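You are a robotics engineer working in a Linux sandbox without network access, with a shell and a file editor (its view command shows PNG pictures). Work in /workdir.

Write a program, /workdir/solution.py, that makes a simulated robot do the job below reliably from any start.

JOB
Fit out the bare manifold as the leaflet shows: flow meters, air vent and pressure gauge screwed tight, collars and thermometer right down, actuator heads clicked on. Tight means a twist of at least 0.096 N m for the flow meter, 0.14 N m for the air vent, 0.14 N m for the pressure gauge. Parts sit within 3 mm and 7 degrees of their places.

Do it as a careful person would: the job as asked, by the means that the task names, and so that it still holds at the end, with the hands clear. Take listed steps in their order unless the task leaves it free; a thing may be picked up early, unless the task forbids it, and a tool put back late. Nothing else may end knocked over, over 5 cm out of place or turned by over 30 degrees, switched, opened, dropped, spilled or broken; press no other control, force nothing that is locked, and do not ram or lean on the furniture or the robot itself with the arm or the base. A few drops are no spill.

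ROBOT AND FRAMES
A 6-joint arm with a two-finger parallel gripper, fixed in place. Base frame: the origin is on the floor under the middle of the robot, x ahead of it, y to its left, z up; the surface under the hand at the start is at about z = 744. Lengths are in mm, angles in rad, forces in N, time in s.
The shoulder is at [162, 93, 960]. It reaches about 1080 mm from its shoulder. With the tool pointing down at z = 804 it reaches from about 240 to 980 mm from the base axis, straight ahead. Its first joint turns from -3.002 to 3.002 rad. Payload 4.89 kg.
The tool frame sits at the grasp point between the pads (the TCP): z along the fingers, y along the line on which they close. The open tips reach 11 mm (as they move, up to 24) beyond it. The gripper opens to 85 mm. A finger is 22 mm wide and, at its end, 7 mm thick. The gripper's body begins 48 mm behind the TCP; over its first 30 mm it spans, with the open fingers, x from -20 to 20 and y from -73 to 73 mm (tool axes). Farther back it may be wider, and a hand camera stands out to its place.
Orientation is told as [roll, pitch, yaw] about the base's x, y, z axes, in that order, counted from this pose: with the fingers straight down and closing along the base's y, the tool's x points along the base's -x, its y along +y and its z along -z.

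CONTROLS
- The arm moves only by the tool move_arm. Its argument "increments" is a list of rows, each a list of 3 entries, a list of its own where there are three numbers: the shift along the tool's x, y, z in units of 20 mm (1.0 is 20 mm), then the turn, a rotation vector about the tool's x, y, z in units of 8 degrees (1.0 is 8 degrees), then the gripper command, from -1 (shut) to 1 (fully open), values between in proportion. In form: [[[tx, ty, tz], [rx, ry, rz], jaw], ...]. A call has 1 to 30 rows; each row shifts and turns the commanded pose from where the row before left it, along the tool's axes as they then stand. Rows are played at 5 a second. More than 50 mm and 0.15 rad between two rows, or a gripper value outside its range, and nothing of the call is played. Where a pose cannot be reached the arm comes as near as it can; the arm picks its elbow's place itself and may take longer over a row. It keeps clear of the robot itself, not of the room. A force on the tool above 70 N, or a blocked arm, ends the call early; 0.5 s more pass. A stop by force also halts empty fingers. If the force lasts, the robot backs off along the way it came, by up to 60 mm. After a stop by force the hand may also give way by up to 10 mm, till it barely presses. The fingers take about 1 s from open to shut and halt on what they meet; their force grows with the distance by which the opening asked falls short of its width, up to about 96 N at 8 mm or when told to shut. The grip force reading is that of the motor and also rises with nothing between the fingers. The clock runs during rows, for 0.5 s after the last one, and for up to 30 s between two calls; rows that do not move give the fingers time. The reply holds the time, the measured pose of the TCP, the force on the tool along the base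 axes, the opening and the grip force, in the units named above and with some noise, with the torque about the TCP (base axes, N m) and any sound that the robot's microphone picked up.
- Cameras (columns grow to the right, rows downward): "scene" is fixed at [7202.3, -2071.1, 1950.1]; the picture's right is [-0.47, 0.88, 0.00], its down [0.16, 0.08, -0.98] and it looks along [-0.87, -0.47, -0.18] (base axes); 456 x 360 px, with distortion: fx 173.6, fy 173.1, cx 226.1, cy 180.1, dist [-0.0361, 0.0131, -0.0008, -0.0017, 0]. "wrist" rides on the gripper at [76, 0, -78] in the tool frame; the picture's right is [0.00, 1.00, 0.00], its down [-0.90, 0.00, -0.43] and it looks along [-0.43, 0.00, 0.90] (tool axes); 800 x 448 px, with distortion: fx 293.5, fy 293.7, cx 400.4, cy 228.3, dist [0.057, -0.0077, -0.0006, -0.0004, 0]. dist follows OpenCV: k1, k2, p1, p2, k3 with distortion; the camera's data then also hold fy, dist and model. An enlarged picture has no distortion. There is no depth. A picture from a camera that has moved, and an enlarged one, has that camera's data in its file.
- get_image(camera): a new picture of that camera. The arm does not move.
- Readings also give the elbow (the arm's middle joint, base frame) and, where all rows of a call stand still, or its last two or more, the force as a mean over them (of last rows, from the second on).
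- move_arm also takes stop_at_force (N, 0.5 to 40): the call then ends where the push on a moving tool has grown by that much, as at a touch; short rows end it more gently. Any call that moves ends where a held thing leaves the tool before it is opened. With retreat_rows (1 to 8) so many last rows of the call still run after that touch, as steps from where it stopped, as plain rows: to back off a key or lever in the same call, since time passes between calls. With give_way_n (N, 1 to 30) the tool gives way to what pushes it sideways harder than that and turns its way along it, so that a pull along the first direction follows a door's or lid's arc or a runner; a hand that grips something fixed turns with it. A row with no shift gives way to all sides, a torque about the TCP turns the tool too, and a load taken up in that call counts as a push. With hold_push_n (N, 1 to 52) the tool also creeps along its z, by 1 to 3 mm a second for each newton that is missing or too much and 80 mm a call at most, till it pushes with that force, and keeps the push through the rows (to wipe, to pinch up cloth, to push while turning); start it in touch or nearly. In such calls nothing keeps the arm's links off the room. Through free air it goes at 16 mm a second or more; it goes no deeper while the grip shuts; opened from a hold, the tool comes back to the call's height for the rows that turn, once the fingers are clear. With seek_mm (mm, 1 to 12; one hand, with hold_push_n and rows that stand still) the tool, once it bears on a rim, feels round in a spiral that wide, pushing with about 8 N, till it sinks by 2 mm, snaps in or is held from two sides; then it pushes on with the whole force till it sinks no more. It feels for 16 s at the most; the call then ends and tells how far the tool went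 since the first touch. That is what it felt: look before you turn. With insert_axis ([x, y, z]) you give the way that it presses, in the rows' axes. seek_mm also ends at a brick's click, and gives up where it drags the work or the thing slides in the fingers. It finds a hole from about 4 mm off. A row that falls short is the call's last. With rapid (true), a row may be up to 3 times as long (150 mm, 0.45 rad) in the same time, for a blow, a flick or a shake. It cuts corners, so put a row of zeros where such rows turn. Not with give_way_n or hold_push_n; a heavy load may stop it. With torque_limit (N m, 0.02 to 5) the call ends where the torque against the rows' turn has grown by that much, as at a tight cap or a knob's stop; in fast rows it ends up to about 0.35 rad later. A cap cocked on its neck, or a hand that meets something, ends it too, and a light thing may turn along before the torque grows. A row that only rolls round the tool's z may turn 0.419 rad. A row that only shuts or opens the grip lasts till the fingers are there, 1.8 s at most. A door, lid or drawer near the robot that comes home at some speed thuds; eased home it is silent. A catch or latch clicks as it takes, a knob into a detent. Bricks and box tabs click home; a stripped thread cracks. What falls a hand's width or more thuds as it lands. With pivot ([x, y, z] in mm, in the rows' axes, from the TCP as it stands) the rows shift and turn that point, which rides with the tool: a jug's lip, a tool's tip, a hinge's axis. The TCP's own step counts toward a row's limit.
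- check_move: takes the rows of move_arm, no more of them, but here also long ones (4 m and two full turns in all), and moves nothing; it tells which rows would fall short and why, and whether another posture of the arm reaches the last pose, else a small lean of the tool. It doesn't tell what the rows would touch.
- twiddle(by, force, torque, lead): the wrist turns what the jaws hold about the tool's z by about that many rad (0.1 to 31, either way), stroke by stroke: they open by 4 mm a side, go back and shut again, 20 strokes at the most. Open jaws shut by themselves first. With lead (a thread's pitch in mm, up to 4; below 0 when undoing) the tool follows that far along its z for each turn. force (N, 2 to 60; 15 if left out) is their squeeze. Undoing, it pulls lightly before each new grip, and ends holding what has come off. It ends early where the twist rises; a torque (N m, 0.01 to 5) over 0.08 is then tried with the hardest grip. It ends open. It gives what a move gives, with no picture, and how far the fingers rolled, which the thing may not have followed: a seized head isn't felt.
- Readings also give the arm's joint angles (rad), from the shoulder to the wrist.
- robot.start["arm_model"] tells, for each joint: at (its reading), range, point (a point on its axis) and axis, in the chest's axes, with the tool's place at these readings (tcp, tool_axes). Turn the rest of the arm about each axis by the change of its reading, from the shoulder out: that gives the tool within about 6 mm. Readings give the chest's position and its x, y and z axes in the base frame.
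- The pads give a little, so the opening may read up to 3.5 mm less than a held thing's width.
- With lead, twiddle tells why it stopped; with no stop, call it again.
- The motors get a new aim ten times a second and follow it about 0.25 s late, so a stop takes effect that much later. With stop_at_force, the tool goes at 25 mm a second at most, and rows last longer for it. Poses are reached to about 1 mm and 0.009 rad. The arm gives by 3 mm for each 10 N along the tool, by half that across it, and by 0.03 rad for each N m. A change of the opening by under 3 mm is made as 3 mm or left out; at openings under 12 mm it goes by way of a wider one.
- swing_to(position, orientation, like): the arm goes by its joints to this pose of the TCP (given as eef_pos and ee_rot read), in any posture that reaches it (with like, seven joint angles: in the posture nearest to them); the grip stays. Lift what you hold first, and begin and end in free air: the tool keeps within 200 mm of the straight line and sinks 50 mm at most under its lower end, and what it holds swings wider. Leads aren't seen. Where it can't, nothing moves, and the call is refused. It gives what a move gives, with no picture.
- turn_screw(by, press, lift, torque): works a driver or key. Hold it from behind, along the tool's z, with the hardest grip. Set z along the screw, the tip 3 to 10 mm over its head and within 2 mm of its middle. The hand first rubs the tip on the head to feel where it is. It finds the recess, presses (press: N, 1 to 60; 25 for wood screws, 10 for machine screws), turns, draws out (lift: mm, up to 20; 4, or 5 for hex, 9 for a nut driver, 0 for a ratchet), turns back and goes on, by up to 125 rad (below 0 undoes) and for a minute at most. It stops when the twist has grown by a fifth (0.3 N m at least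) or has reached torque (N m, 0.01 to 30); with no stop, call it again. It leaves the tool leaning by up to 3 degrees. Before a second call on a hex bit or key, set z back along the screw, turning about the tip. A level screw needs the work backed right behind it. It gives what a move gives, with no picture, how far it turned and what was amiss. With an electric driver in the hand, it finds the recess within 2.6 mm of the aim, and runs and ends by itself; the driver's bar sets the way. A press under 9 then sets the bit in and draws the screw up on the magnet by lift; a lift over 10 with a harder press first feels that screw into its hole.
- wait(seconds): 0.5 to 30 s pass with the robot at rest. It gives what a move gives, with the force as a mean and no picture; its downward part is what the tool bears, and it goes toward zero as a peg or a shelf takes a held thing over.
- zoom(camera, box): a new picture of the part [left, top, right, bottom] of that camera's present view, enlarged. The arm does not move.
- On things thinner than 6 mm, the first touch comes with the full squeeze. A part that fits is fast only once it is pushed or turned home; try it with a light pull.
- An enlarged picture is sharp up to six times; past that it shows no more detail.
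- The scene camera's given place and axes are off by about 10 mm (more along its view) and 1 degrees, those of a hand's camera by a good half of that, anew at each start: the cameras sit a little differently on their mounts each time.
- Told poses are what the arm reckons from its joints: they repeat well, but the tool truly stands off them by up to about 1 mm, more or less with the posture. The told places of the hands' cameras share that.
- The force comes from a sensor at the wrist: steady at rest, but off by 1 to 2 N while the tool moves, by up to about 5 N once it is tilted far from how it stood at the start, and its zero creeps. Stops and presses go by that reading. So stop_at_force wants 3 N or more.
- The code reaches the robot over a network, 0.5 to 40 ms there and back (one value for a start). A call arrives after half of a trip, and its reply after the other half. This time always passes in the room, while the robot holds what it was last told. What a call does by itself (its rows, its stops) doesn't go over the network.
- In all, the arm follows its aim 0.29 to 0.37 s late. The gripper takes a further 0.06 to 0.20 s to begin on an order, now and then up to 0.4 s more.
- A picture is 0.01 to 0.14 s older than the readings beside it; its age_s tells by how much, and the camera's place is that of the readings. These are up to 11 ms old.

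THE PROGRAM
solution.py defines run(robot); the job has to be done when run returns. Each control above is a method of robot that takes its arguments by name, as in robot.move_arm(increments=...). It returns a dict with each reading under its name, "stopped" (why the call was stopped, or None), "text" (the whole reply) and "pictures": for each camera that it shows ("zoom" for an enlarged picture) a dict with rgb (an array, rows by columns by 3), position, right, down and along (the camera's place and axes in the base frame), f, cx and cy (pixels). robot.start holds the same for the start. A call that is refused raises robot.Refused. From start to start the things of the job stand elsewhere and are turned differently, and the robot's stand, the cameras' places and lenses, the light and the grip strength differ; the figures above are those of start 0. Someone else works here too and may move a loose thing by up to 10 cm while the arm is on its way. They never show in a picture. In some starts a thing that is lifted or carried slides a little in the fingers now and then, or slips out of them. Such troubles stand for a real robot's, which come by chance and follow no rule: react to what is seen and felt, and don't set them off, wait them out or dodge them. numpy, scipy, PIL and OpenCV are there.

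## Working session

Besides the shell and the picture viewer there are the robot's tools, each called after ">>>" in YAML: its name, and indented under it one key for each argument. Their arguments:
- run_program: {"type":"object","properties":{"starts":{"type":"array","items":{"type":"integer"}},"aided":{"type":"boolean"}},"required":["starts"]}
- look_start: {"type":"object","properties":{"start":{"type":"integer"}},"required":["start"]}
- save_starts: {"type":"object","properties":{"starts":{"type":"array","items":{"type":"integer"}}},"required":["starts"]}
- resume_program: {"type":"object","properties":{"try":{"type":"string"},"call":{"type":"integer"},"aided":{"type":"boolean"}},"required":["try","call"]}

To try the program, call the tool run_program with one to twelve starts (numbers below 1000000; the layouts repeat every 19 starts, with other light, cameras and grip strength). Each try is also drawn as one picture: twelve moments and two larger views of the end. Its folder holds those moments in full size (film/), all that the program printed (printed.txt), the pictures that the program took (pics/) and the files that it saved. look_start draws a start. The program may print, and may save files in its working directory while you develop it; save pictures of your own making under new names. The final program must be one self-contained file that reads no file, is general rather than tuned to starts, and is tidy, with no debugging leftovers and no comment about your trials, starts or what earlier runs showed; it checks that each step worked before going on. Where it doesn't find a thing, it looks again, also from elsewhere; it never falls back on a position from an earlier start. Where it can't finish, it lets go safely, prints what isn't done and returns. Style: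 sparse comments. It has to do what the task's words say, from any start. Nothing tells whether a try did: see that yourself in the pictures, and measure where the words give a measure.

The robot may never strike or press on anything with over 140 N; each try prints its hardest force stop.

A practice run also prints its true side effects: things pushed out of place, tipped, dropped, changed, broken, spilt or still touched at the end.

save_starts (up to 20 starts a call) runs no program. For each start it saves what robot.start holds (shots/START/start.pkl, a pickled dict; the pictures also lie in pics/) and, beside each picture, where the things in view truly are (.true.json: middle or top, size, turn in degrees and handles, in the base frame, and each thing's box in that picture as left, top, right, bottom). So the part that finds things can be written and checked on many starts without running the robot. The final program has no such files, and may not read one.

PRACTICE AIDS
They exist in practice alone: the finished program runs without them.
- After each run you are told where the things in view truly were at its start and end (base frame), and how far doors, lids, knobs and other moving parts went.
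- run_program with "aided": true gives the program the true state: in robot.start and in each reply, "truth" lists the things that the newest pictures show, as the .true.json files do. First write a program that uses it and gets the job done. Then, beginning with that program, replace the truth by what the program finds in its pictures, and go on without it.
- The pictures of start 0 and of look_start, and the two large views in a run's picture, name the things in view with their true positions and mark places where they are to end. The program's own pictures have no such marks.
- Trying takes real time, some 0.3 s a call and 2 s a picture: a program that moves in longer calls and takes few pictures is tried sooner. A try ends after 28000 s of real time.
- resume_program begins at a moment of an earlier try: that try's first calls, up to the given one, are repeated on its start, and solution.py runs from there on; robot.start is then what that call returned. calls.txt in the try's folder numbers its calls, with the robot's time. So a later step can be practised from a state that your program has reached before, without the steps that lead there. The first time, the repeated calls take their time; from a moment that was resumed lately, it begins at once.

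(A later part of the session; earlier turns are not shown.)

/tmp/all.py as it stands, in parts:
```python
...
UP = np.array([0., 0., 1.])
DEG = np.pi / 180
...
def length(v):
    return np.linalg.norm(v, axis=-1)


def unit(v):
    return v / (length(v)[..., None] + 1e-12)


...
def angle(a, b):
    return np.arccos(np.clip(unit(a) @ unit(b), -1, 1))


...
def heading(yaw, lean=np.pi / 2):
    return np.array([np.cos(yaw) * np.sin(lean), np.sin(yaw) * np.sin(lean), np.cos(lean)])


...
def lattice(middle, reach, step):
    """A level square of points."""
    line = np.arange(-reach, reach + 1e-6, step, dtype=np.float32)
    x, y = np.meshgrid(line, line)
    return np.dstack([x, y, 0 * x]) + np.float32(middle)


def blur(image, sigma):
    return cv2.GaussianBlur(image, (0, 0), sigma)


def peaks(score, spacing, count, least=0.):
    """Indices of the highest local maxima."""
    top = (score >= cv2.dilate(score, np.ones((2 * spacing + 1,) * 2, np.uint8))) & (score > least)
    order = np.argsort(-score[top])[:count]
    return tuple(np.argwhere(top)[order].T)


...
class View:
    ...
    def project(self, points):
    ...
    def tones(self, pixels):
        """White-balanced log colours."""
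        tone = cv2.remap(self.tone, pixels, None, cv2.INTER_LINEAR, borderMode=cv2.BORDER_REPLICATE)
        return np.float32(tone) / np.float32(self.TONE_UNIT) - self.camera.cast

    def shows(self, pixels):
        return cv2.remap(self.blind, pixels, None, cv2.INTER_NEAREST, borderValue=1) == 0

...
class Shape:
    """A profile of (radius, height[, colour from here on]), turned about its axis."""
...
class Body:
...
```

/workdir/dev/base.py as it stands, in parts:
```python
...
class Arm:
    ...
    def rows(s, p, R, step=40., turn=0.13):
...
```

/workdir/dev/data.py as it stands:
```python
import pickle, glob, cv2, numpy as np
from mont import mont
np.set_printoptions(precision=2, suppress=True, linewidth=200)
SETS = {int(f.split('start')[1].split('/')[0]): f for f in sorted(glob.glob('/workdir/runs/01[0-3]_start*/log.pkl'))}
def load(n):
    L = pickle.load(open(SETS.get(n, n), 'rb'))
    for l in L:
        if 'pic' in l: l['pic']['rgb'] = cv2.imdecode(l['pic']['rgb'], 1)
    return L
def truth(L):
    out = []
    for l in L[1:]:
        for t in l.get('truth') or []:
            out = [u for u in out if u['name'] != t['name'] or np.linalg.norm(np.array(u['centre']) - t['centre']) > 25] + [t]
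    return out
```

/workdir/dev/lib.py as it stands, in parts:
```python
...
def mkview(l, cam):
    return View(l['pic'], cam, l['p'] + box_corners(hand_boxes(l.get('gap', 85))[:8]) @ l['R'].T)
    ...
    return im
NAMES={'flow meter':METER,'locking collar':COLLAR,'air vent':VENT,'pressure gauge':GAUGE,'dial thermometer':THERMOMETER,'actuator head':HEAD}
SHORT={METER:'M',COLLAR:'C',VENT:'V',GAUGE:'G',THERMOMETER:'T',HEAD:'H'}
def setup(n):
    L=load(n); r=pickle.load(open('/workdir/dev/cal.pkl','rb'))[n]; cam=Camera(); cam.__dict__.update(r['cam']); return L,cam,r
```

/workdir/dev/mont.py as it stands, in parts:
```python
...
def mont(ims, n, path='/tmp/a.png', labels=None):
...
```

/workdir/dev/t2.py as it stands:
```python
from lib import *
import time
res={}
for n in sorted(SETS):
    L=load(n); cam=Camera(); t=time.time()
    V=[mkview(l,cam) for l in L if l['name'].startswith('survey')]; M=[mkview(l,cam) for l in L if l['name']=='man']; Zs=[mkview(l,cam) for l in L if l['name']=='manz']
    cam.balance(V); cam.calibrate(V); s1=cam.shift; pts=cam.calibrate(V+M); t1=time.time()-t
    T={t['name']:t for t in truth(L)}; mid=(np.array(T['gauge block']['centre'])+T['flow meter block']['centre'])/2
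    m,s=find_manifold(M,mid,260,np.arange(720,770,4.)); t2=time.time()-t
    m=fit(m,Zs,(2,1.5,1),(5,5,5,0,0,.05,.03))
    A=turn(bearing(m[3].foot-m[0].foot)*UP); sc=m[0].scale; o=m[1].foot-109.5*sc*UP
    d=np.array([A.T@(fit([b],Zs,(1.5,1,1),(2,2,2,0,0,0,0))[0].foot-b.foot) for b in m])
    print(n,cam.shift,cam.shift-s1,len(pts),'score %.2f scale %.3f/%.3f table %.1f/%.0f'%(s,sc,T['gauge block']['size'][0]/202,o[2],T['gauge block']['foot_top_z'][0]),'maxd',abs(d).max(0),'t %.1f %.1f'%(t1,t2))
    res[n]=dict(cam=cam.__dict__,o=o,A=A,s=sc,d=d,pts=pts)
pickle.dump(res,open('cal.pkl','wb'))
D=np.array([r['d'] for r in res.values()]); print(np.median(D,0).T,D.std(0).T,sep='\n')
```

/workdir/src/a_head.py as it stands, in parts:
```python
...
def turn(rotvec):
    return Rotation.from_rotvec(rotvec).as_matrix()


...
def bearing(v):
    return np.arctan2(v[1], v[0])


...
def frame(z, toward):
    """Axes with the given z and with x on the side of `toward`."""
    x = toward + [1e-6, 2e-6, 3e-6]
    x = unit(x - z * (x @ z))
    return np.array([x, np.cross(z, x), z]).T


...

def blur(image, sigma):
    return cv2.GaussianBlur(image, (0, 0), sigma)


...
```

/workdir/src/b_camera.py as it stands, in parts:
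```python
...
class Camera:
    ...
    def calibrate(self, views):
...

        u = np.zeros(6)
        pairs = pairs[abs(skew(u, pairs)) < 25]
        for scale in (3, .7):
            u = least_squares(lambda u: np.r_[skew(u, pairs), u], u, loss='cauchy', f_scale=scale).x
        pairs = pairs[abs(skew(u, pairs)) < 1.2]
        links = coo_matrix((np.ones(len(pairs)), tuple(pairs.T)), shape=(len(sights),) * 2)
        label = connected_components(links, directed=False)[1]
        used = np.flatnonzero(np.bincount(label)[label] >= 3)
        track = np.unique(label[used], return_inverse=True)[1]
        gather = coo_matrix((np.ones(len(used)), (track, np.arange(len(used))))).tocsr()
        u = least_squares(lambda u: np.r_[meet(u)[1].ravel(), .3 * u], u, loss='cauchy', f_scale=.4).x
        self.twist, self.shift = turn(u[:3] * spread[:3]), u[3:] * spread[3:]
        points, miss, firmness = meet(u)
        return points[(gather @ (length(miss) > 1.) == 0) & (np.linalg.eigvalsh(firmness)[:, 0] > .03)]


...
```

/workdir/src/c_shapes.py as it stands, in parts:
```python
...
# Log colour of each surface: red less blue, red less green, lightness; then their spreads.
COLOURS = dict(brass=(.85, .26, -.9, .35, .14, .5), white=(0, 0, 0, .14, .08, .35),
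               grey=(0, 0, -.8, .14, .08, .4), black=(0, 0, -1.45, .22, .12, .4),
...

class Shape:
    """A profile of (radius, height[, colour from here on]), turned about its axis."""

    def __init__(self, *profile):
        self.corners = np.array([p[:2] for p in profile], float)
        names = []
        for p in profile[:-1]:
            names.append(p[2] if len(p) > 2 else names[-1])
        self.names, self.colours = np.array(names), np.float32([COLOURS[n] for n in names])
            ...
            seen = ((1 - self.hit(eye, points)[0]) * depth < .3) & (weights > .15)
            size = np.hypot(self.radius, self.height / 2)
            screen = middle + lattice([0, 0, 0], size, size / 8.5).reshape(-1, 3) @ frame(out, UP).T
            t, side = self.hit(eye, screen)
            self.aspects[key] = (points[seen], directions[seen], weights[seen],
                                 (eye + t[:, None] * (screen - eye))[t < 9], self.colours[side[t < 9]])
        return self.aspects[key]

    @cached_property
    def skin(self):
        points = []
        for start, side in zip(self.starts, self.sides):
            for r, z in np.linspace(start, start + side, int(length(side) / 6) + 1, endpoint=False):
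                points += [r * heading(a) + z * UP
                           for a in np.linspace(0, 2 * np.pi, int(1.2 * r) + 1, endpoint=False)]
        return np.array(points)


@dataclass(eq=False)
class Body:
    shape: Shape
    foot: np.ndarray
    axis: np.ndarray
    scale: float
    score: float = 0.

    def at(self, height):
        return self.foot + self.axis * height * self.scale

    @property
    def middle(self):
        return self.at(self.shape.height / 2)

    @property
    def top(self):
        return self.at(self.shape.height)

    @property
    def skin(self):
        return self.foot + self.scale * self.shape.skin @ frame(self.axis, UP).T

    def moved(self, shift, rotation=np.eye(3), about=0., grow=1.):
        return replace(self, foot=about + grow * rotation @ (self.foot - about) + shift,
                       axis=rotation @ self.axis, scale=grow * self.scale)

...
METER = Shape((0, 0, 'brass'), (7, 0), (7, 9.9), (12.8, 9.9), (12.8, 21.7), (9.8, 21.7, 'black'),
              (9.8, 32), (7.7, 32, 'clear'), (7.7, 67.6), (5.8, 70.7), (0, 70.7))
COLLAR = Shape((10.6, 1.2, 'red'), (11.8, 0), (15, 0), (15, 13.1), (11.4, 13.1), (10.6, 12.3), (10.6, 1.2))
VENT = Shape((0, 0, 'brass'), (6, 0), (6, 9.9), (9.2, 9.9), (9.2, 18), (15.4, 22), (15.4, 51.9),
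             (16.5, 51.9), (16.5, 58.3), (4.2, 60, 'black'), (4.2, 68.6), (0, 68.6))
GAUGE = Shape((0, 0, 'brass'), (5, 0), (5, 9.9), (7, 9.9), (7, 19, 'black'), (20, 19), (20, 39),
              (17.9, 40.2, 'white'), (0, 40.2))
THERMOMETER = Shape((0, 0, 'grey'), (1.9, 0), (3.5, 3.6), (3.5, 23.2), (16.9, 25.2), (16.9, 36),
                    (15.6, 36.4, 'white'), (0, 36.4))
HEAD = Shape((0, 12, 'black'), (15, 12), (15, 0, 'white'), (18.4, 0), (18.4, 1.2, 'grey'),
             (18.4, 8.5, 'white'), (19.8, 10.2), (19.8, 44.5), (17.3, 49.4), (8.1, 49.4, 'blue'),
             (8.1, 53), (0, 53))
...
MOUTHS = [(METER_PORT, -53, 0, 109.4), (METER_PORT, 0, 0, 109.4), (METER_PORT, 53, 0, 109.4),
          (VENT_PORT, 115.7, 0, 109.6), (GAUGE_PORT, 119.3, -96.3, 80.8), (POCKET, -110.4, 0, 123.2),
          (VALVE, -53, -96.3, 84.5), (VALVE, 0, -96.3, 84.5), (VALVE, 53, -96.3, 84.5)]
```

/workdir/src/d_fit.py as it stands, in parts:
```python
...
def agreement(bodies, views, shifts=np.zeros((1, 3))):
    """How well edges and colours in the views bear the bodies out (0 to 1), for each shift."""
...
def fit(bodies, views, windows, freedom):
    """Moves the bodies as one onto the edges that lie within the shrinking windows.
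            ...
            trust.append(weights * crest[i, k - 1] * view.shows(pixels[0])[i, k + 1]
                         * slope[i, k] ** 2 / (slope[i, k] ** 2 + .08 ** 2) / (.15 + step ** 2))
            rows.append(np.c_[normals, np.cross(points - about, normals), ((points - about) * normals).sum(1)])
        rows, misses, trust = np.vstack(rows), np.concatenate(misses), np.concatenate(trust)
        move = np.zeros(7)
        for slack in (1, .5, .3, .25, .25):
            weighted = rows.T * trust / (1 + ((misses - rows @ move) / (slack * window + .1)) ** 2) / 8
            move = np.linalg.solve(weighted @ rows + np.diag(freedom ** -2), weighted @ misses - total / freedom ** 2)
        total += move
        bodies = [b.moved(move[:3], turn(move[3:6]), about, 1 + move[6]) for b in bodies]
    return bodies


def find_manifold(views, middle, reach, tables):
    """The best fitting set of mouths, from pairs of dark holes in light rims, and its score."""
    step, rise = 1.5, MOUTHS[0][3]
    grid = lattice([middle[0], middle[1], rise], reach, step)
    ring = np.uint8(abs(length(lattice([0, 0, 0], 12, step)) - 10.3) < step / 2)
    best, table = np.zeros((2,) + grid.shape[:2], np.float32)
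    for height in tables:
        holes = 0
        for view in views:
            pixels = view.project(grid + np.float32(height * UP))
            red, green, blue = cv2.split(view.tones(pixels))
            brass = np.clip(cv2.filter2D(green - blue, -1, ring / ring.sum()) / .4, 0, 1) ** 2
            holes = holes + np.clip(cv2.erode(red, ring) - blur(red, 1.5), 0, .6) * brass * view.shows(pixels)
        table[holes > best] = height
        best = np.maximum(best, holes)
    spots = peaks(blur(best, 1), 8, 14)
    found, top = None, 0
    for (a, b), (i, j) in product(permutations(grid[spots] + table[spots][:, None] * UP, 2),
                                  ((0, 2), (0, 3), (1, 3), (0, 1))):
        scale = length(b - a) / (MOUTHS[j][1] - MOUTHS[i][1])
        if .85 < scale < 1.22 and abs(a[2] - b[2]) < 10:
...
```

View /tmp/a.png

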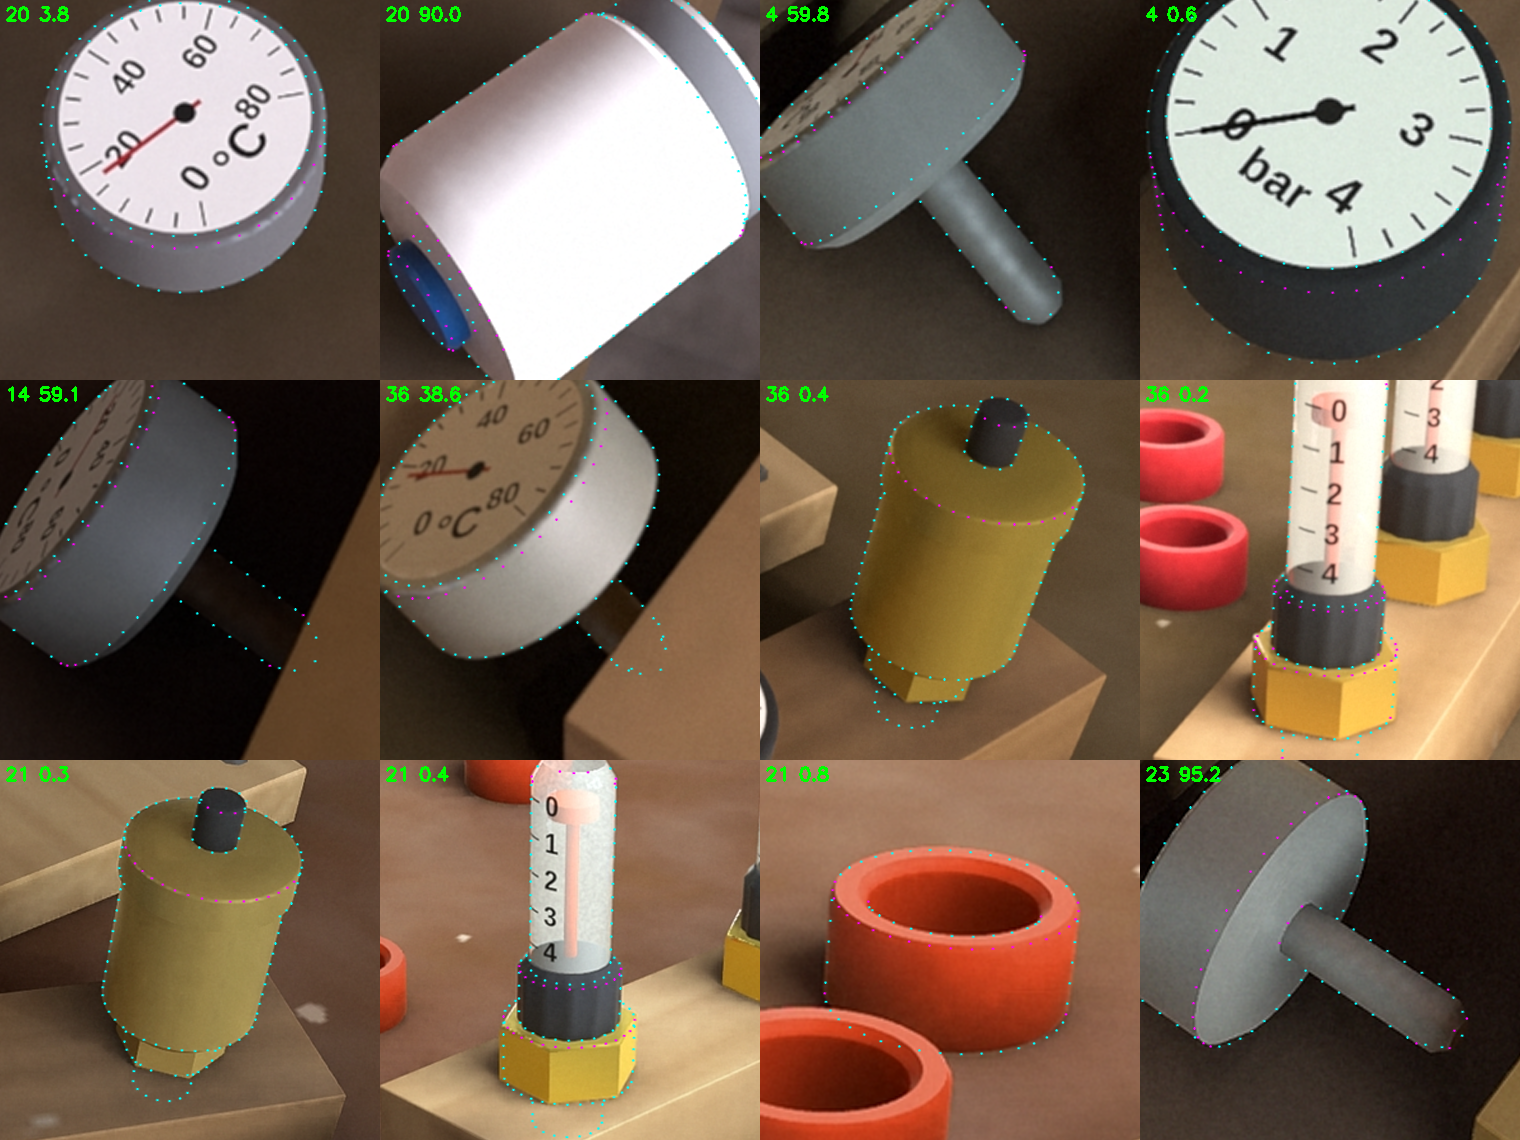

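```bash
cd /workdir/dev && cat > t5.py <<'EOF'
from lib import *
import lib
src=open('../src/d_fit.py').read().replace("        total += move\n","        total += move; REC[:]=[misses-rows@move,trust]\n")
REC=[]; exec(src)
GT=pickle.load(open('gt.pkl','rb')); D=[]
for n in (4,14,19,20,21,22,23,24,26,33,36,37):
    L,cam,r=setup(n)
    name,f,a=[g for g in GT[n] if 'thermo' in g[0]][0]
    D.append((f,a,r['s'],[mkview(l,cam) for l in L if l['name']=='thermometer']))
def mk(p):
    rd,R,c,zb,cb,rs,zs,rt,zt=p
    return Shape((0,0,'grey'),(rt,0),(rs,zt),(rs,zs),(R-cb,zb),(R,zb+cb),(R,36.4-c),(R-c,36.4),(rd,36.4,'white'),(0,36.4))
def cost(p,show=False):
    sh=mk(p); c=[]
    for f,a,s,V in D:
        b=fit([Body(sh,f,a,s)],V,(1.5,1,1),(5,5,5,.2,.2,.2,0))[0]
        c.append((REC[1]*np.minimum(abs(REC[0]),.5)).sum()/REC[1].sum())
        if show: print(round(angle(b.axis,UP)/DEG,1),end=' ')
    return np.mean(c)
p=np.array([14.9,16.9,1,24,.8,3.5,23.6,1.9,3.6]); best=cost(p,True); print(best)
for st in (.4,.4,.2,.2,.1):
    for i in range(len(p)):
        for sg in(-1,1):
            q=p.copy(); q[i]+=sg*st
            if q.min()<=0.05: continue
            c=cost(q)
            if c<best: best,p=c,q; break
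    print(p,best)
cost(p,True)
EOF
python t5.py
```

```text
60.0 60.3 179.8 1.3 0.3 0.6 94.1 0.2 1.2 179.9 39.1 0.7 0.1533024066195184
[14.9 16.9  1.  23.6  0.8  3.5 23.6  2.3  3.6] 0.14889554777722008
[14.9 16.9  1.  23.6  0.8  3.5 23.6  2.3  3.6] 0.14889554777722008
[14.9 16.9  1.2 23.6  0.8  3.3 23.4  2.1  3.4] 0.14602907226778222
[14.9 16.9  1.2 23.6  0.8  3.3 23.2  1.9  3.4] 0.14571569806486248
[14.9 16.9  1.2 23.6  0.8  3.4 23.1  1.9  3.3] 0.1446273985770911
59.9 60.3 179.8 1.2 0.1 0.6 93.4 0.4 1.1 179.7 39.6 0.9 
```

```bash
cd /workdir/src && python - <<'EOF'
s=open('c_shapes.py').read()
a=s.index("THERMOMETER = Shape"); b=s.index("HEAD = Shape")
s=s[:a]+'''THERMOMETER = Shape((0, 0, 'grey'), (2, 0), (3.45, 3.4), (3.45, 23.5), (16.1, 23.5), (16.9, 24.3),
                    (16.9, 35.3), (15.8, 36.4), (14.9, 36.4, 'white'), (0, 36.4))
'''+s[b:]
a=s.index("COLOURS = dict"); b=s.index("class Shape")
s=s[:a]+'''COLOURS = dict(brass=(.72, .19, -.5, .25, .13, .4), white=(-.02, 0, 0, .14, .09, .35),
               grey=(-.02, 0, -.6, .14, .09, .35), black=(-.02, 0, -1.25, .17, .1, .4),
               clear=(.03, .02, -.1, .16, .13, .4), red=(1.2, 1., -.8, .55, .4, .6),
               blue=(-.8, -.35, -.9, .4, .3, .5))


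'''+s[b:]
s+='''@dataclass(eq=False)
class Kind:
    name: str
    mouths: tuple   # where on the manifold it belongs
    mark: tuple     # height and radius of a piece whose colour stands out from wood and brass
    rests: tuple    # leans, in degrees, at which it can lie
    stored: float   # height of its foot when it stands in a block
    grip: tuple     # lower end, upper end and radius of the band that the pads take
    sunk: float     # how far below the mouth its foot ends


KINDS = {METER: Kind('flow meter', (0, 1, 2), (46, 8), (92,), 19, (21.7, 32, 9.8), 9.9),
         COLLAR: Kind('collar', (0, 1, 2), (9, 14), (0, 90), 0, (0, 13.1, 15), -11.8),
         VENT: Kind('air vent', (3,), (64.5, 4.5), (88,), 19, (51.9, 58.3, 16.5), 9.9),
         GAUGE: Kind('pressure gauge', (4,), (30, 18), (0, 52, 90, 180), 19, (19, 39, 20), 9.9),
         THERMOMETER: Kind('thermometer', (5,), (29, 13), (0, 35, 60, 92, 180), 5.5,
                           (24.3, 35.3, 16.9), 23.5),
         HEAD: Kind('actuator head', (6, 7, 8), (26, 20), (0, 90, 170), 0, (10.2, 44.5, 19.8), 9)}


'''
open('c_shapes.py','w').write(s)
s=open('d_fit.py').read()
s+='''def best_views(views, point, count):
    showing = [v for v in views if v.shows(v.project(lattice(point, 12, 24))).all()]
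    return sorted(showing, key=lambda v: angle(v.place - point, UP))[:count]


def standing_out(views, grid, radius, red):
    """How much a spot of this radius, red or else colourless, stands out at each grid point."""
    total, count = 0, .7
    for view in views:
        pixels = view.project(grid)
        weight = view.shows(pixels) * unit(np.float32(view.place) - grid)[..., 2] ** 3
        r, g, b = cv2.split(view.tones(pixels))
        odd = np.clip((r - g - .45) / .3 if red else (.3 - (r - b)) / .25, 0, 1)
        total, count = total + weight * odd, count + weight
    odd = np.float32(total / count) ** 2
    return blur(odd, .5 * radius) - blur(odd, 1.3 * radius)


def settle(body, views, windows):
    body = fit([body], views, windows, (6, 6, 6, .2, .2, .2, 0))[0]
    return replace(body, score=np.prod(agreement([body], views)))


def find_parts(shape, views, scene, middle, reach, fallen=True):
    """Likely places of this part about `middle`, the best first."""
    kind, step, scale = KINDS[shape], 3, scene.scale
    ground = scene.ground(lattice(middle, reach, step))
    shifts = lattice([0, 0, 0], 10, 2).reshape(-1, 3)
    rests = [(0, lattice([*middle[:2], scene.table + kind.stored * scale], reach, step))] if kind.stored else []
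    for lean in np.array(kind.rests if fallen else ()) * DEG:
        rests.append((lean, ground - UP * scale * (shape.corners @ [-np.sin(lean), np.cos(lean)]).min()))
    guesses = []
    for lean, feet in rests:
        marks = np.float32(feet + UP * scale * kind.mark[0] * np.cos(lean))
        for mark in marks[peaks(standing_out(views, marks, kind.mark[1] / step, shape is COLLAR), 5, 14, .02)]:
            near, tried = best_views(views, mark, 3), []
            for yaw in np.linspace(0, 2 * np.pi, 1 + int(15 * np.sin(lean)), endpoint=False):
                axis = heading(yaw, lean)
                body = Body(shape, mark - axis * scale * kind.mark[0], axis, scale)
                score = np.prod(agreement([body], near, shifts), 0)
                tried.append(replace(body.moved(shifts[score.argmax()]), score=score.max()))
            guesses += sorted(tried, key=lambda b: -b.score)[:2]
    guesses = sorted(guesses, key=lambda b: -b.score)[:30]
    return sorted((settle(b, best_views(views, b.middle, 5), (4, 3, 2, 1.5)) for b in guesses),
                  key=lambda b: -b.score)


'''
open('d_fit.py','w').write(s)
EOF
cd ../dev && python t3.py >/dev/null && cat > t6.py <<'EOF'
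from lib import *
import time,sys
GT=pickle.load(open('gt.pkl','rb'))
class Sc:
    def ground(s,g):
        g=g.copy(); g[...,2]=s.table; return g
for n in sorted(SETS)[int(sys.argv[1])::2]:
    L,cam,r=setup(n); V=[mkview(l,cam) for l in L if l['name'].startswith('survey')]
    sc=Sc(); sc.scale=r['s']; sc.table=r['o'][2]; t=time.time(); out=[]
    for sh,k in KINDS.items():
        c=[]
        for side in(-1,1): c+=find_parts(sh,V,sc,r['o']+r['A']@[side*300,-50,0],330,sh in(COLLAR,THERMOMETER,HEAD))
        G=[Body(NAMES[g[0]],g[1],g[2],sc.scale) for g in GT[n]]
        tr=[]
        for g in G:
            if g.shape is sh:
                b=max([b for b in c if length(b.middle-g.middle)<20],key=lambda b:b.score,default=None)
                tr.append(0 if b is None else b.score if length(b.middle-g.middle)<4 and angle(b.axis,g.axis)<.25 else -b.score)
        fl=max([b.score for b in c if all(length(b.middle-g.middle)>25 for g in G)],default=0)
        cf=max([b.score for b in c if any(length(b.middle-g.middle)<25 for g in G if g.shape is not sh)],default=0)
        out.append('%s %.2f/%.2f/%.2f'%(SHORT[sh],min(tr),fl,cf))
    print(n,*out,round(time.time()-t),flush=True)
EOF
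export OMP_NUM_THREADS=1; python t6.py 0 > /tmp/o0 & python t6.py 1 > /tmp/o1; wait; cat /tmp/o0 /tmp/o1
```

```text
4 M 0.00/0.14/0.13 C 0.65/0.00/0.00 V 0.45/0.12/0.13 G 0.76/0.20/0.09 T 0.49/0.29/0.32 H 0.49/0.29/0.20 11
19 M 0.00/0.12/0.10 C 0.77/0.00/0.00 V 0.52/0.11/0.11 G 0.73/0.21/0.48 T 0.44/0.34/0.47 H 0.44/0.24/0.23 10
21 M 0.00/0.12/0.10 C 0.77/0.00/0.00 V 0.51/0.06/0.05 G 0.74/0.25/0.50 T 0.72/0.29/0.33 H 0.00/0.15/0.20 10
23 M 0.51/0.13/0.12 C 0.68/0.00/0.00 V 0.43/0.12/0.09 G 0.74/0.18/0.08 T 0.67/0.30/0.29 H 0.49/0.28/0.19 10
25 M 0.00/0.10/0.15 C 0.64/0.00/0.00 V 0.45/0.07/0.09 G 0.76/0.22/0.36 T 0.68/0.27/0.36 H 0.46/0.25/0.24 10
27 M 0.00/0.12/0.13 C 0.76/0.00/0.00 V 0.00/0.11/0.17 G 0.71/0.24/0.14 T 0.72/0.43/0.35 H 0.45/0.20/0.21 10
29 M 0.55/0.14/0.11 C 0.71/0.00/0.00 V 0.41/0.11/0.13 G 0.72/0.22/0.15 T 0.82/0.47/0.51 H 0.51/0.20/0.17 10
31 M 0.00/0.11/0.09 C 0.75/0.00/0.00 V 0.51/0.09/0.14 G 0.66/0.22/0.16 T 0.71/0.29/0.44 H 0.43/0.22/0.15 10
33 M 0.51/0.14/0.12 C 0.82/0.18/0.00 V 0.49/0.08/0.10 G 0.71/0.24/0.17 T 0.63/0.35/0.47 H 0.43/0.22/0.16 10
36 M 0.46/0.13/0.10 C 0.65/0.00/0.00 V 0.45/0.05/0.10 G 0.65/0.20/0.29 T 0.36/0.31/0.35 H 0.00/0.14/0.17 10
14 M 0.54/0.14/0.14 C 0.82/0.22/0.00 V 0.40/0.08/0.13 G 0.71/0.21/0.14 T 0.47/0.35/0.48 H 0.43/0.17/0.18 11
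20 M 0.00/0.11/0.17 C 0.84/0.00/0.00 V 0.00/0.15/0.09 G 0.75/0.21/0.27 T 0.80/0.29/0.48 H 0.50/0.24/0.23 10
22 M 0.00/0.11/0.10 C 0.80/0.16/0.00 V 0.47/0.12/0.08 G 0.73/0.18/0.15 T 0.70/0.36/0.42 H 0.50/0.28/0.20 10
24 M 0.49/0.16/0.09 C 0.70/0.00/0.00 V 0.00/0.07/0.13 G 0.67/0.24/0.10 T 0.84/0.28/0.45 H 0.38/0.19/0.14 10
26 M 0.00/0.10/0.10 C 0.80/0.00/0.00 V 0.32/0.07/0.12 G 0.65/0.17/0.18 T 0.76/0.52/0.51 H -0.45/0.22/0.15 10
28 M 0.46/0.14/0.09 C 0.43/0.01/0.00 V 0.00/0.07/0.13 G 0.68/0.27/0.12 T 0.83/0.40/0.51 H 0.42/0.28/0.16 10
30 M 0.50/0.15/0.09 C 0.77/0.24/0.00 V 0.43/0.06/0.13 G 0.65/0.23/0.17 T 0.82/0.36/0.52 H 0.46/0.23/0.15 10
32 M 0.46/0.10/0.09 C 0.65/0.00/0.00 V 0.47/0.12/0.10 G 0.65/0.22/0.48 T 0.65/0.26/0.31 H 0.40/0.19/0.16 10
34 M 0.51/0.08/0.14 C 0.61/0.00/0.00 V 0.35/0.08/0.11 G 0.71/0.18/0.16 T 0.86/0.40/0.44 H -0.42/0.16/0.23 10
37 M 0.00/0.12/0.10 C 0.63/0.00/0.00 V 0.00/0.08/0.10 G 0.66/0.25/0.15 T 0.72/0.26/0.43 H 0.29/0.24/0.19 10
```

```bash
cd /workdir/src && python - <<'EOF'
s=open('d_fit.py').read()
s=s.replace('''    odd = np.float32(total / count) ** 2
    return blur(odd, .5 * radius) - blur(odd, 1.3 * radius)
''','''    odd = np.float32(total / count)
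    around = cv2.filter2D(odd, -1, ring(1.6 * radius + 2) / ring(1.6 * radius + 2).sum())
    return blur(odd, .45 * radius) ** 2 * np.maximum(blur(odd, .45 * radius) - around, 0) * (1 - around)
''').replace("total, count = 0, .7","total, count = 0, .15")
s=s.replace('''    ring = np.uint8(abs(length(lattice([0, 0, 0], 12, step)) - 10.3) < step / 2)
''','''    rim = ring(10.3 / step)
''').replace("-1, ring / ring.sum()","-1, rim / rim.sum()").replace("cv2.erode(red, ring)","cv2.erode(red, rim)")
s=s.replace('''        for mark in marks[peaks(standing_out(views, marks, kind.mark[1] / step, shape is COLLAR), 5, 14, .02)]:
''','''        marks = marks[peaks(standing_out(views, marks, kind.mark[1] / step, shape is COLLAR), 4, 80, .003)]
        for mark in marks[distance(marks, scene.fixtures) > 3][:16 if lean else 40]:
''')
open('d_fit.py','w').write(s)
s=open('a_head.py').read()
s=s.replace('''def blur(image''','''def ring(radius):
    return np.uint8(abs(length(lattice([0, 0, 0], int(radius) + 1, 1)) - radius) < .5)


def blur(image''')
s+='''def distance(points, solids):
    """Signed distance to the nearest solid; each is (middle, axes, half size, is a cylinder)."""
    middle, axes, half, is_round = (np.array(column, np.float32) for column in zip(*solids))
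    x, y, z = np.moveaxis(axes.transpose(0, 2, 1) @ (np.float32(points).T - middle[:, :, None]), 1, 0)
    is_round = is_round[:, None]
    out = np.array([np.sqrt(x * x + is_round * y * y), abs(y) * (1 - is_round), abs(z)]) - half.T[:, :, None]
    return (np.sqrt((np.maximum(out, 0) ** 2).sum(0)) + np.minimum(out.max(0), 0)).min(0)


'''
open('a_head.py','w').write(s)
s=open('c_shapes.py').read()
s=s.replace('''    def moved(self''','''    @cached_property
    def solids(self):
        axes = frame(self.axis, UP)
        return [(self.at(z + dz / 2), axes, self.scale * np.array([r + max(dr, 0), 99, dz / 2]), True)
                for (r, z), (dr, dz) in zip(self.shape.starts, self.shape.sides) if dz > 2]

    def moved(self''')
open('c_shapes.py','w').write(s)
EOF
cat > f_scene.py <<'EOF'
# ---------------------------------------------------------------- what is on the table

class Scene:
    def __init__(self, mouths, points):
        self.mouths, self.scale = mouths, mouths[0].scale
        self.axes = turn(bearing(mouths[3].foot - mouths[0].foot) * UP)
        self.origin = mouths[1].foot - self.scale * MOUTHS[1][3] * UP
        self.table = self.origin[2]
        self.board = self.box((-172, -148, -20), (172, 54, 18))
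        self.fixtures = [self.board, self.box((-176, -18, 0), (140, 18, 101)),
                         self.box((-176, -114, 0), (140, -78, 75))] + [m.solids[0] for m in mouths]
        self.stands = self.find_stands(points)
        self.blocks, self.loose, self.fitted = {}, [], []

    def at(self, *place):
        return self.origin + self.scale * self.axes @ place

    def box(self, low, high):
        return self.at(*np.add(low, high) / 2), self.axes, self.scale * np.subtract(high, low) / 2, False

    def find_stands(self, points):
        """Leaflet stands: steep sheets full of print, each with a mirrored back leg."""
        height = points[:, 2] - self.table
        points = points[(height > 8) & (height < 320) & (length(points - self.origin) < 800)
                        & (distance(points, self.fixtures) > 15)]
        rng, stands = np.random.default_rng(0), []
        while len(points) >= 15:
            trios = points[rng.integers(len(points), size=(3, 1500))]
            normals = unit(np.cross(trios[1] - trios[0], trios[2] - trios[0]))
            steep = (abs(normals[:, 2]) > .15) & (abs(normals[:, 2]) < .6)
            within = abs(normals @ points.T - (normals * trios[0]).sum(1)[:, None]) < 3
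            on = max(within & steep[:, None], key=np.sum)
            if on.sum() < 15 or np.ptp(points[on, 2]) < 90:
                break
            sheet, points = points[on], points[~on]
            normal = np.linalg.svd(sheet - sheet.mean(0), full_matrices=False)[2][2]
            axes = frame(normal * np.sign(normal[2]), UP)
            base = sheet.mean(0) - axes[:, 0] * (sheet[:, 2].mean() - self.table) / axes[2, 0]
            away = axes[:, 1] * np.sign((base - self.origin) @ axes[:, 1])
            middle = base + away * (np.sort((sheet - base) @ away)[1] + 195) + 148 * axes[:, 0]
            back = turn(np.pi * UP) @ axes
            stands += [(middle, axes, (152, 240, 6), False),
                       (middle + 148 * (axes[:, 0] - back[:, 0]), back, (152, 240, 6), False)]
        return stands

    def seat(self, shape, mouth):
        return Body(shape, self.mouths[mouth].at(-KINDS[shape].sunk), UP, self.scale)

    def solids(self, skip=None):
        parts = [solid for b in self.loose + self.fitted if b is not skip for solid in b.solids]
        return self.fixtures + self.stands + list(self.blocks.values()) + parts

    def ground(self, grid):
        """The points let down onto the table, the board or a block."""
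        grid = np.array(grid)
        grid[..., 2] = self.table
        for middle, axes, half, _ in [self.board, *self.blocks.values()]:
            grid[(abs((grid - middle) @ axes) < half)[..., :2].all(-1), 2] = middle[2] + half[2]
        return grid

    def lacking(self, shape):
        return len(KINDS[shape].mouths) - sum(b.shape is shape for b in self.loose + self.fitted)

    def admit(self, guesses):
        """Takes the best guesses that leave each other room, and the blocks that they stand in."""
        for body in sorted(guesses, key=lambda b: -b.score):
            others = self.fixtures + [s for b in self.loose + self.fitted for s in b.solids]
            if body.score > .2 and self.lacking(body.shape) and distance(body.skin, others).min() > -4:
                self.loose.append(body)
        stored = {shape: [b.foot for b in self.loose if b.shape is shape and b.axis[2] > .98
                          and abs(b.foot[2] - self.table - KINDS[shape].stored * self.scale) < 4]
                  for shape in (METER, GAUGE, VENT)}
        if len(stored[METER]) == 3:
            a, b = max(combinations(stored[METER], 2), key=lambda pair: length(pair[0] - pair[1]))
            self.blocks[METER] = self.block((a + b) / 2, b)
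        if stored[GAUGE] and stored[VENT]:
            self.blocks[GAUGE] = self.block(stored[GAUGE][0], stored[VENT][0])

    def block(self, middle, toward):
        return (np.r_[middle[:2], self.table], frame(UP, toward - middle),
                self.scale * np.array([101, 21.5, 29]), False)


EOF
cd ../dev && cat >> lib.py <<'EOF'
def mkscene(r):
    return Scene([Body(sh,r['o']+r['s']*r['A']@pl,UP,r['s']) for sh,*pl in MOUTHS],r['pts'])
EOF
cat > t6.py <<'EOF'
from lib import *
import time,sys
GT=pickle.load(open('gt.pkl','rb'))
for n in sorted(SETS)[int(sys.argv[1])::2]:
    L,cam,r=setup(n); V=[mkview(l,cam) for l in L if l['name'].startswith('survey')]
    sc=mkscene(r); t=time.time(); out=[]; c=[]
    for sh,k in KINDS.items():
        for side in(-1,1): c+=find_parts(sh,V,sc,sc.at(side*300,-50,0),330,sh in(COLLAR,THERMOMETER,HEAD))
    G=[Body(NAMES[g[0]],g[1],g[2],sc.scale) for g in GT[n]]
    sc.admit(c)
    for sh in KINDS:
        tr=[]
        for g in G:
            if g.shape is sh:
                b=max([b for b in sc.loose if length(b.middle-g.middle)<20 and b.shape is sh],key=lambda b:b.score,default=None)
                tr.append(0 if b is None else b.score if length(b.middle-g.middle)<4 and angle(b.axis,g.axis)<.25 else -b.score)
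        fl=max([b.score for b in c if b.shape is sh and distance(b.skin,sc.fixtures+[s for g in G for s in g.solids]).min()>-4 and all(length(b.middle-g.middle)>15 for g in G)],default=0)
        out.append('%s %.2f/%.2f'%(SHORT[sh],min(tr),fl))
    lf=min([t_ for t_ in truth(L) if t_['name']=='leaflet'],key=lambda t:t['centre'][0],default=None)
    s=''
    if lf and sc.stands:
        m=(sc.stands[0][0]+sc.stands[1][0])/2; A=turn(lf['yaw']*DEG*UP); d=A.T@(m-lf['centre']); s='near end %+.0f side %+.0f'%(d[0]+240-lf['size'][0]/2,d[1])+str(lf['size'])
    print(n,*out,round(time.time()-t),len(sc.stands),s,flush=True)
EOF
export OMP_NUM_THREADS=1; python t6.py 0 > /tmp/o0 & python t6.py 1 > /tmp/o1; wait; cat /tmp/o0 /tmp/o1
```

```text
4 M 0.55/0.11 C 0.65/0.00 V 0.45/0.07 G 0.76/0.13 T 0.49/0.27 H 0.00/0.27 13 0 
19 M 0.49/0.12 C 0.77/0.00 V 0.52/0.10 G 0.73/0.13 T 0.44/0.28 H 0.44/0.29 12 2 near end +37 side +45[433.0, 198.0, 273.0]
21 M 0.48/0.15 C 0.77/0.00 V 0.51/0.13 G 0.74/0.25 T 0.72/0.48 H 0.50/0.30 12 2 near end +25 side +48[430.0, 197.0, 272.0]
23 M 0.51/0.11 C 0.68/0.04 V 0.43/0.07 G 0.74/0.14 T 0.67/0.30 H 0.00/0.29 12 0 
25 M 0.53/0.12 C 0.64/0.25 V 0.45/0.09 G 0.76/0.16 T 0.69/0.27 H 0.00/0.26 11 2 near end +24 side +47[424.0, 195.0, 268.0]
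27 M 0.52/0.12 C 0.76/0.00 V 0.00/0.11 G 0.71/0.11 T 0.72/0.28 H 0.45/0.32 12 2 near end +331 side +46[436.0, 200.0, 275.0]
29 M 0.56/0.14 C 0.71/0.00 V 0.41/0.11 G 0.72/0.13 T 0.82/0.30 H 0.00/0.22 13 0 
31 M 0.47/0.16 C 0.75/0.53 V 0.51/0.12 G 0.66/0.13 T 0.71/0.27 H -0.31/0.20 12 2 near end +31 side +43[441.0, 202.0, 279.0]
33 M 0.51/0.11 C 0.82/0.18 V 0.49/0.09 G 0.71/0.14 T 0.63/0.32 H 0.43/0.21 12 2 near end +412 side +46[423.0, 194.0, 267.0]
36 M 0.46/0.12 C 0.65/0.16 V 0.45/0.11 G 0.65/0.18 T 0.37/0.31 H 0.00/0.27 12 0 
14 M 0.54/0.14 C 0.82/0.38 V 0.40/0.10 G 0.71/0.17 T 0.47/0.30 H 0.43/0.23 14 2 near end +405 side +45[423.0, 194.0, 267.0]
20 M 0.50/0.11 C 0.84/0.00 V 0.55/0.09 G 0.75/0.18 T 0.80/0.36 H 0.00/0.21 12 2 near end +30 side +49[402.0, 184.0, 254.0]
22 M 0.52/0.12 C 0.80/0.23 V 0.47/0.09 G 0.73/0.12 T 0.70/0.43 H 0.00/0.25 12 2 near end +324 side +43[432.0, 198.0, 273.0]
24 M 0.49/0.13 C 0.70/0.21 V 0.46/0.07 G 0.67/0.15 T 0.84/0.30 H 0.38/0.24 12 0 
26 M 0.35/0.10 C 0.80/0.30 V 0.32/0.08 G 0.65/0.10 T 0.76/0.28 H -0.45/0.20 12 2 near end +26 side +54[401.0, 184.0, 253.0]
28 M 0.46/0.13 C 0.43/0.04 V 0.42/0.07 G 0.68/0.23 T 0.83/0.28 H 0.42/0.26 12 0 
30 M 0.50/0.16 C 0.77/0.23 V 0.43/0.15 G 0.65/0.14 T 0.83/0.28 H 0.46/0.25 14 2 near end +343 side +45[434.0, 199.0, 274.0]
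32 M 0.46/0.11 C 0.65/0.14 V 0.47/0.15 G 0.65/0.12 T 0.65/0.26 H 0.00/0.22 13 0 
34 M 0.51/0.14 C 0.61/-0.00 V 0.34/0.09 G 0.71/0.14 T 0.86/0.27 H -0.43/0.26 12 0 
37 M 0.37/0.11 C 0.63/0.00 V 0.00/0.15 G 0.66/0.18 T 0.71/0.27 H 0.00/0.20 12 2 near end +33 side +57[397.0, 182.0, 251.0]
```

```bash
cd /workdir/src && sed -i 's/used = np.flatnonzero(np.bincount(label)\[label\] >= 3)/used = np.unique(pairs)/; s/eigvalsh(firmness)\[:, 0\] > .03/eigvalsh(firmness)[:, 0] > .008/' b_camera.py && cd ../dev && python t2.py | cut -c1-150 | tail -27 | head -8 && cat > t7.py <<'EOF'
from lib import *
ims=[];lab=[]
for n in (4,23,29,36,24,28,32,34):
    L,cam,r=setup(n); sc=mkscene(r); P=r['pts']; V=[mkview(l,cam) for l in L if l['name'].startswith('survey')]
    g=lattice(sc.at(80,30,20),600,3)
    so=standing_out(V,g,20/3,False)
    tot=0;cnt=.01
    for v in V:
        px=v.project(g); w=(v.shows(px)*unit(v.place-g)[...,2]**3)[...,None]; tot=tot+w*np.exp(v.tones(px)); cnt=cnt+w
    im=np.uint8(np.clip(tot/cnt,0,255)); im[...,1]=np.maximum(im[...,1],np.clip(np.sqrt(abs(so))*500,0,255))
    for p in P[(P[:,2]>sc.table+8)&(P[:,2]<sc.table+320)]:
        cv2.circle(im,tuple(np.int32((p[:2]-g[0,0,:2])/3)),1,(255,0,int(p[2]-sc.table)),-1)
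    for t in truth(L):
        if t['name'] in('leaflet','actuator head'):
            c=(np.array(t['centre'])+np.array([[1,1,0],[1,-1,0],[-1,-1,0],[-1,1,0]])*t['size']/2@turn(t['yaw']*DEG*UP).T)[:,:2]
            cv2.polylines(im,[np.int32((c-g[0,0,:2])/3)],True,(0,200,255))
    ims.append(im[::-1]);lab.append(n)
mont(ims,4,labels=lab)
EOF
python t7.py
```

```text
4 [-3.7   4.75  0.31] [-0.11 -0.03  0.18] 1003 score 0.58 scale 1.080/1.084 table 742.0/742 maxd [0.64 0.5  0.51] t 1.9 3.1
14 [0.08 2.47 7.15] [-0.02 -0.3   0.2 ] 999 score 0.64 scale 1.081/1.084 table 746.3/747 maxd [0.37 0.29 1.07] t 1.5 2.6
19 [5.12 3.16 0.75] [ 0.17  0.08 -0.68] 982 score 0.56 scale 1.001/1.000 table 743.7/744 maxd [0.25 0.17 0.66] t 1.6 2.6
20 [-6.41  3.1   1.  ] [ 0.19 -0.08 -0.07] 1055 score 0.61 scale 1.010/1.010 table 746.8/748 maxd [0.32 0.17 0.34] t 1.6 2.6
21 [-1.96  2.56 -5.87] [ 0.23 -0.55  0.29] 1422 score 0.58 scale 1.017/1.015 table 733.6/734 maxd [0.35 0.32 0.27] t 1.9 2.9
22 [ 3.74 -3.82  4.28] [ 0.13  0.19 -0.17] 1016 score 0.63 scale 1.081/1.084 table 735.1/735 maxd [0.45 0.27 0.85] t 1.5 2.6
23 [1.45 1.22 2.16] [ 0.69 -0.59  0.9 ] 1126 score 0.64 scale 1.082/1.084 table 740.8/742 maxd [1.06 0.32 1.06] t 1.4 2.4
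24 [ 1.43 -0.55  4.94] [ 0.09  0.94 -1.1 ] 1353 score 0.62 scale 1.021/1.025 table 741.2/741 maxd [0.54 0.46 0.46] t 2.0 3.0
```

View /tmp/a.png

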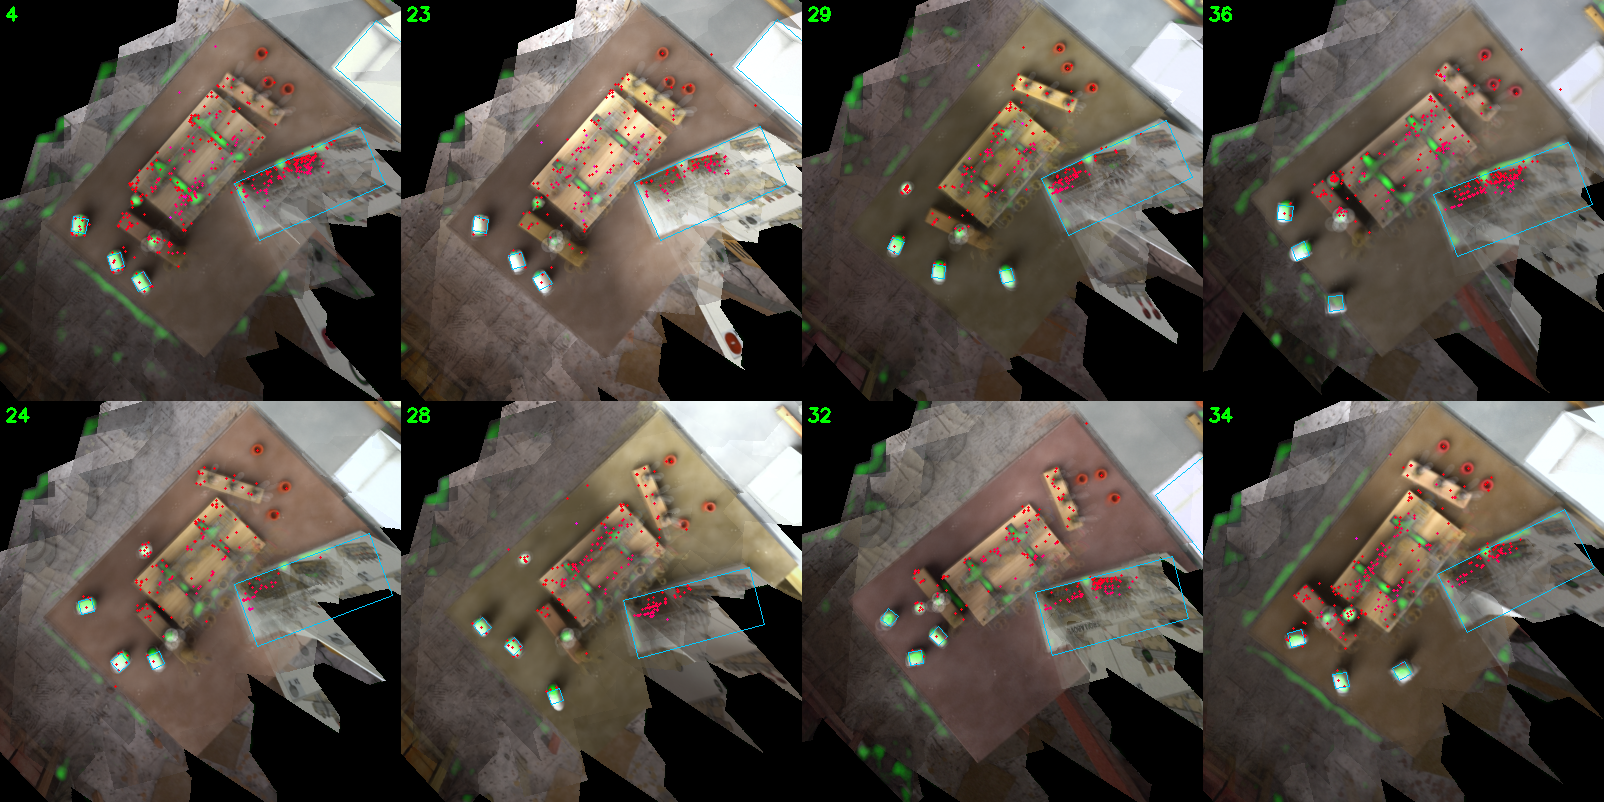

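```bash
cd /workdir/src && python - <<'EOF'
s=open('f_scene.py').read()
s=s.replace('''            if body.score > .2 and self.lacking(body.shape) and distance(body.skin, others).min() > -4:
''','''            core = (body.skin + body.middle) / 2
            if body.score > .2 and self.lacking(body.shape) and distance(core, others).min() > 2:
''')
a=s.index("            away = axes[:, 1]"); b=s.index("        return stands")
s=s[:a]+'''            away = axes[:, 1] * np.sign(base @ axes[:, 1])
            base += away * (np.sort((sheet - base) @ away)[1] + 200)
            level = frame(UP, axes[:, 0])
            stands += [(base + 150 * axes[:, 0], axes, (160, 240, 4), False),
                       (base + 170 * level[:, 0], level, (35, 240, 280), False)]
'''+s[b:]
s=s.replace("np.ptp(points[on, 2]) < 90","np.ptp(points[on, 2]) < 60").replace("each with a mirrored back leg","each with a prop behind it")
s=s.replace("(abs(normals[:, 2]) > .15) & (abs(normals[:, 2]) < .6)","(abs(normals[:, 2]) > .3) & (abs(normals[:, 2]) < .6)")
open('f_scene.py','w').write(s)
EOF
cd ../dev && sed -i "s/m=(sc.stands\[0\]\[0\]+sc.stands\[1\]\[0\])\/2/m=sc.stands[1][0]/; s/+str(lf\['size'\])/+' lean %.0f'%(np.arcsin(sc.stands[0][1][2,2])\/DEG)/" t6.py
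export OMP_NUM_THREADS=1; python t6.py 0 > /tmp/o0 & python t6.py 1 > /tmp/o1; wait; cat /tmp/o0 /tmp/o1
```

```text
4 M 0.55/0.11 C 0.66/0.00 V 0.45/0.07 G 0.76/0.13 T 0.49/0.36 H 0.49/0.23 13 2 near end +41 side +72 lean 30
19 M 0.49/0.12 C 0.77/0.00 V 0.52/0.10 G 0.73/0.11 T 0.44/0.28 H 0.43/0.29 12 2 near end +36 side +67 lean 30
21 M 0.48/0.15 C 0.77/0.00 V 0.51/0.14 G 0.74/0.26 T 0.71/0.48 H 0.50/0.30 12 2 near end +26 side +68 lean 30
23 M 0.51/0.11 C 0.68/0.03 V 0.43/0.07 G 0.74/0.15 T 0.67/0.30 H 0.49/0.29 11 2 near end +23 side +73 lean 30
25 M 0.53/0.12 C 0.64/0.25 V 0.45/0.09 G 0.76/0.16 T 0.68/0.27 H 0.46/0.29 12 4 near end +349 side +71 lean 30
27 M 0.52/0.12 C 0.76/0.00 V 0.00/0.11 G 0.72/0.11 T 0.72/0.29 H 0.45/0.27 12 2 near end +30 side +67 lean 30
29 M 0.55/0.14 C 0.71/0.00 V 0.41/0.11 G 0.72/0.13 T 0.83/0.30 H 0.51/0.22 13 2 near end +337 side +70 lean 31
31 M 0.47/0.16 C 0.75/0.53 V 0.51/0.12 G 0.66/0.13 T 0.71/0.27 H -0.31/0.20 12 2 near end +29 side +65 lean 30
33 M 0.51/0.11 C 0.82/0.18 V 0.49/0.09 G 0.71/0.14 T 0.63/0.32 H 0.43/0.22 12 2 near end +401 side +65 lean 30
36 M 0.46/0.12 C 0.65/0.16 V 0.46/0.11 G 0.65/0.18 T 0.37/0.31 H 0.41/0.28 12 2 near end +7 side +67 lean 30
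14 M 0.54/0.14 C 0.82/0.38 V 0.41/0.10 G 0.71/0.17 T 0.00/0.30 H 0.00/0.22 14 2 near end +419 side +70 lean 29
20 M 0.50/0.11 C 0.84/0.00 V 0.55/0.09 G 0.75/0.18 T 0.80/0.36 H 0.50/0.21 12 6 near end +26 side +74 lean 30
22 M 0.52/0.12 C 0.80/0.24 V 0.47/0.09 G 0.73/0.12 T 0.70/0.45 H 0.49/0.24 12 2 near end +320 side +66 lean 30
24 M 0.49/0.13 C 0.70/0.21 V 0.46/0.06 G 0.67/0.15 T 0.84/0.31 H 0.38/0.25 12 2 near end +35 side +67 lean 31
26 M 0.35/0.10 C 0.80/0.30 V 0.32/0.08 G 0.65/0.10 T 0.76/0.28 H -0.45/0.22 12 2 near end +54 side +77 lean 30
28 M 0.46/0.13 C 0.43/0.04 V 0.42/0.07 G 0.68/0.23 T 0.83/0.28 H 0.42/0.25 12 2 near end +18 side +77 lean 30
30 M 0.50/0.16 C 0.77/0.23 V 0.43/0.15 G 0.65/0.11 T 0.83/0.28 H 0.45/0.25 13 2 near end +5 side +68 lean 30
32 M 0.46/0.11 C 0.65/0.14 V 0.47/0.15 G 0.65/0.12 T 0.65/0.26 H 0.40/0.19 13 2 near end +18 side +70 lean 30
34 M 0.51/0.14 C 0.61/-0.00 V 0.35/0.08 G 0.71/0.14 T 0.86/0.27 H -0.43/0.29 12 2 near end +311 side +67 lean 30
37 M 0.37/0.11 C 0.64/0.00 V 0.00/0.15 G 0.66/0.18 T 0.71/0.26 H 0.29/0.21 11 2 near end +28 side +77 lean 30
```

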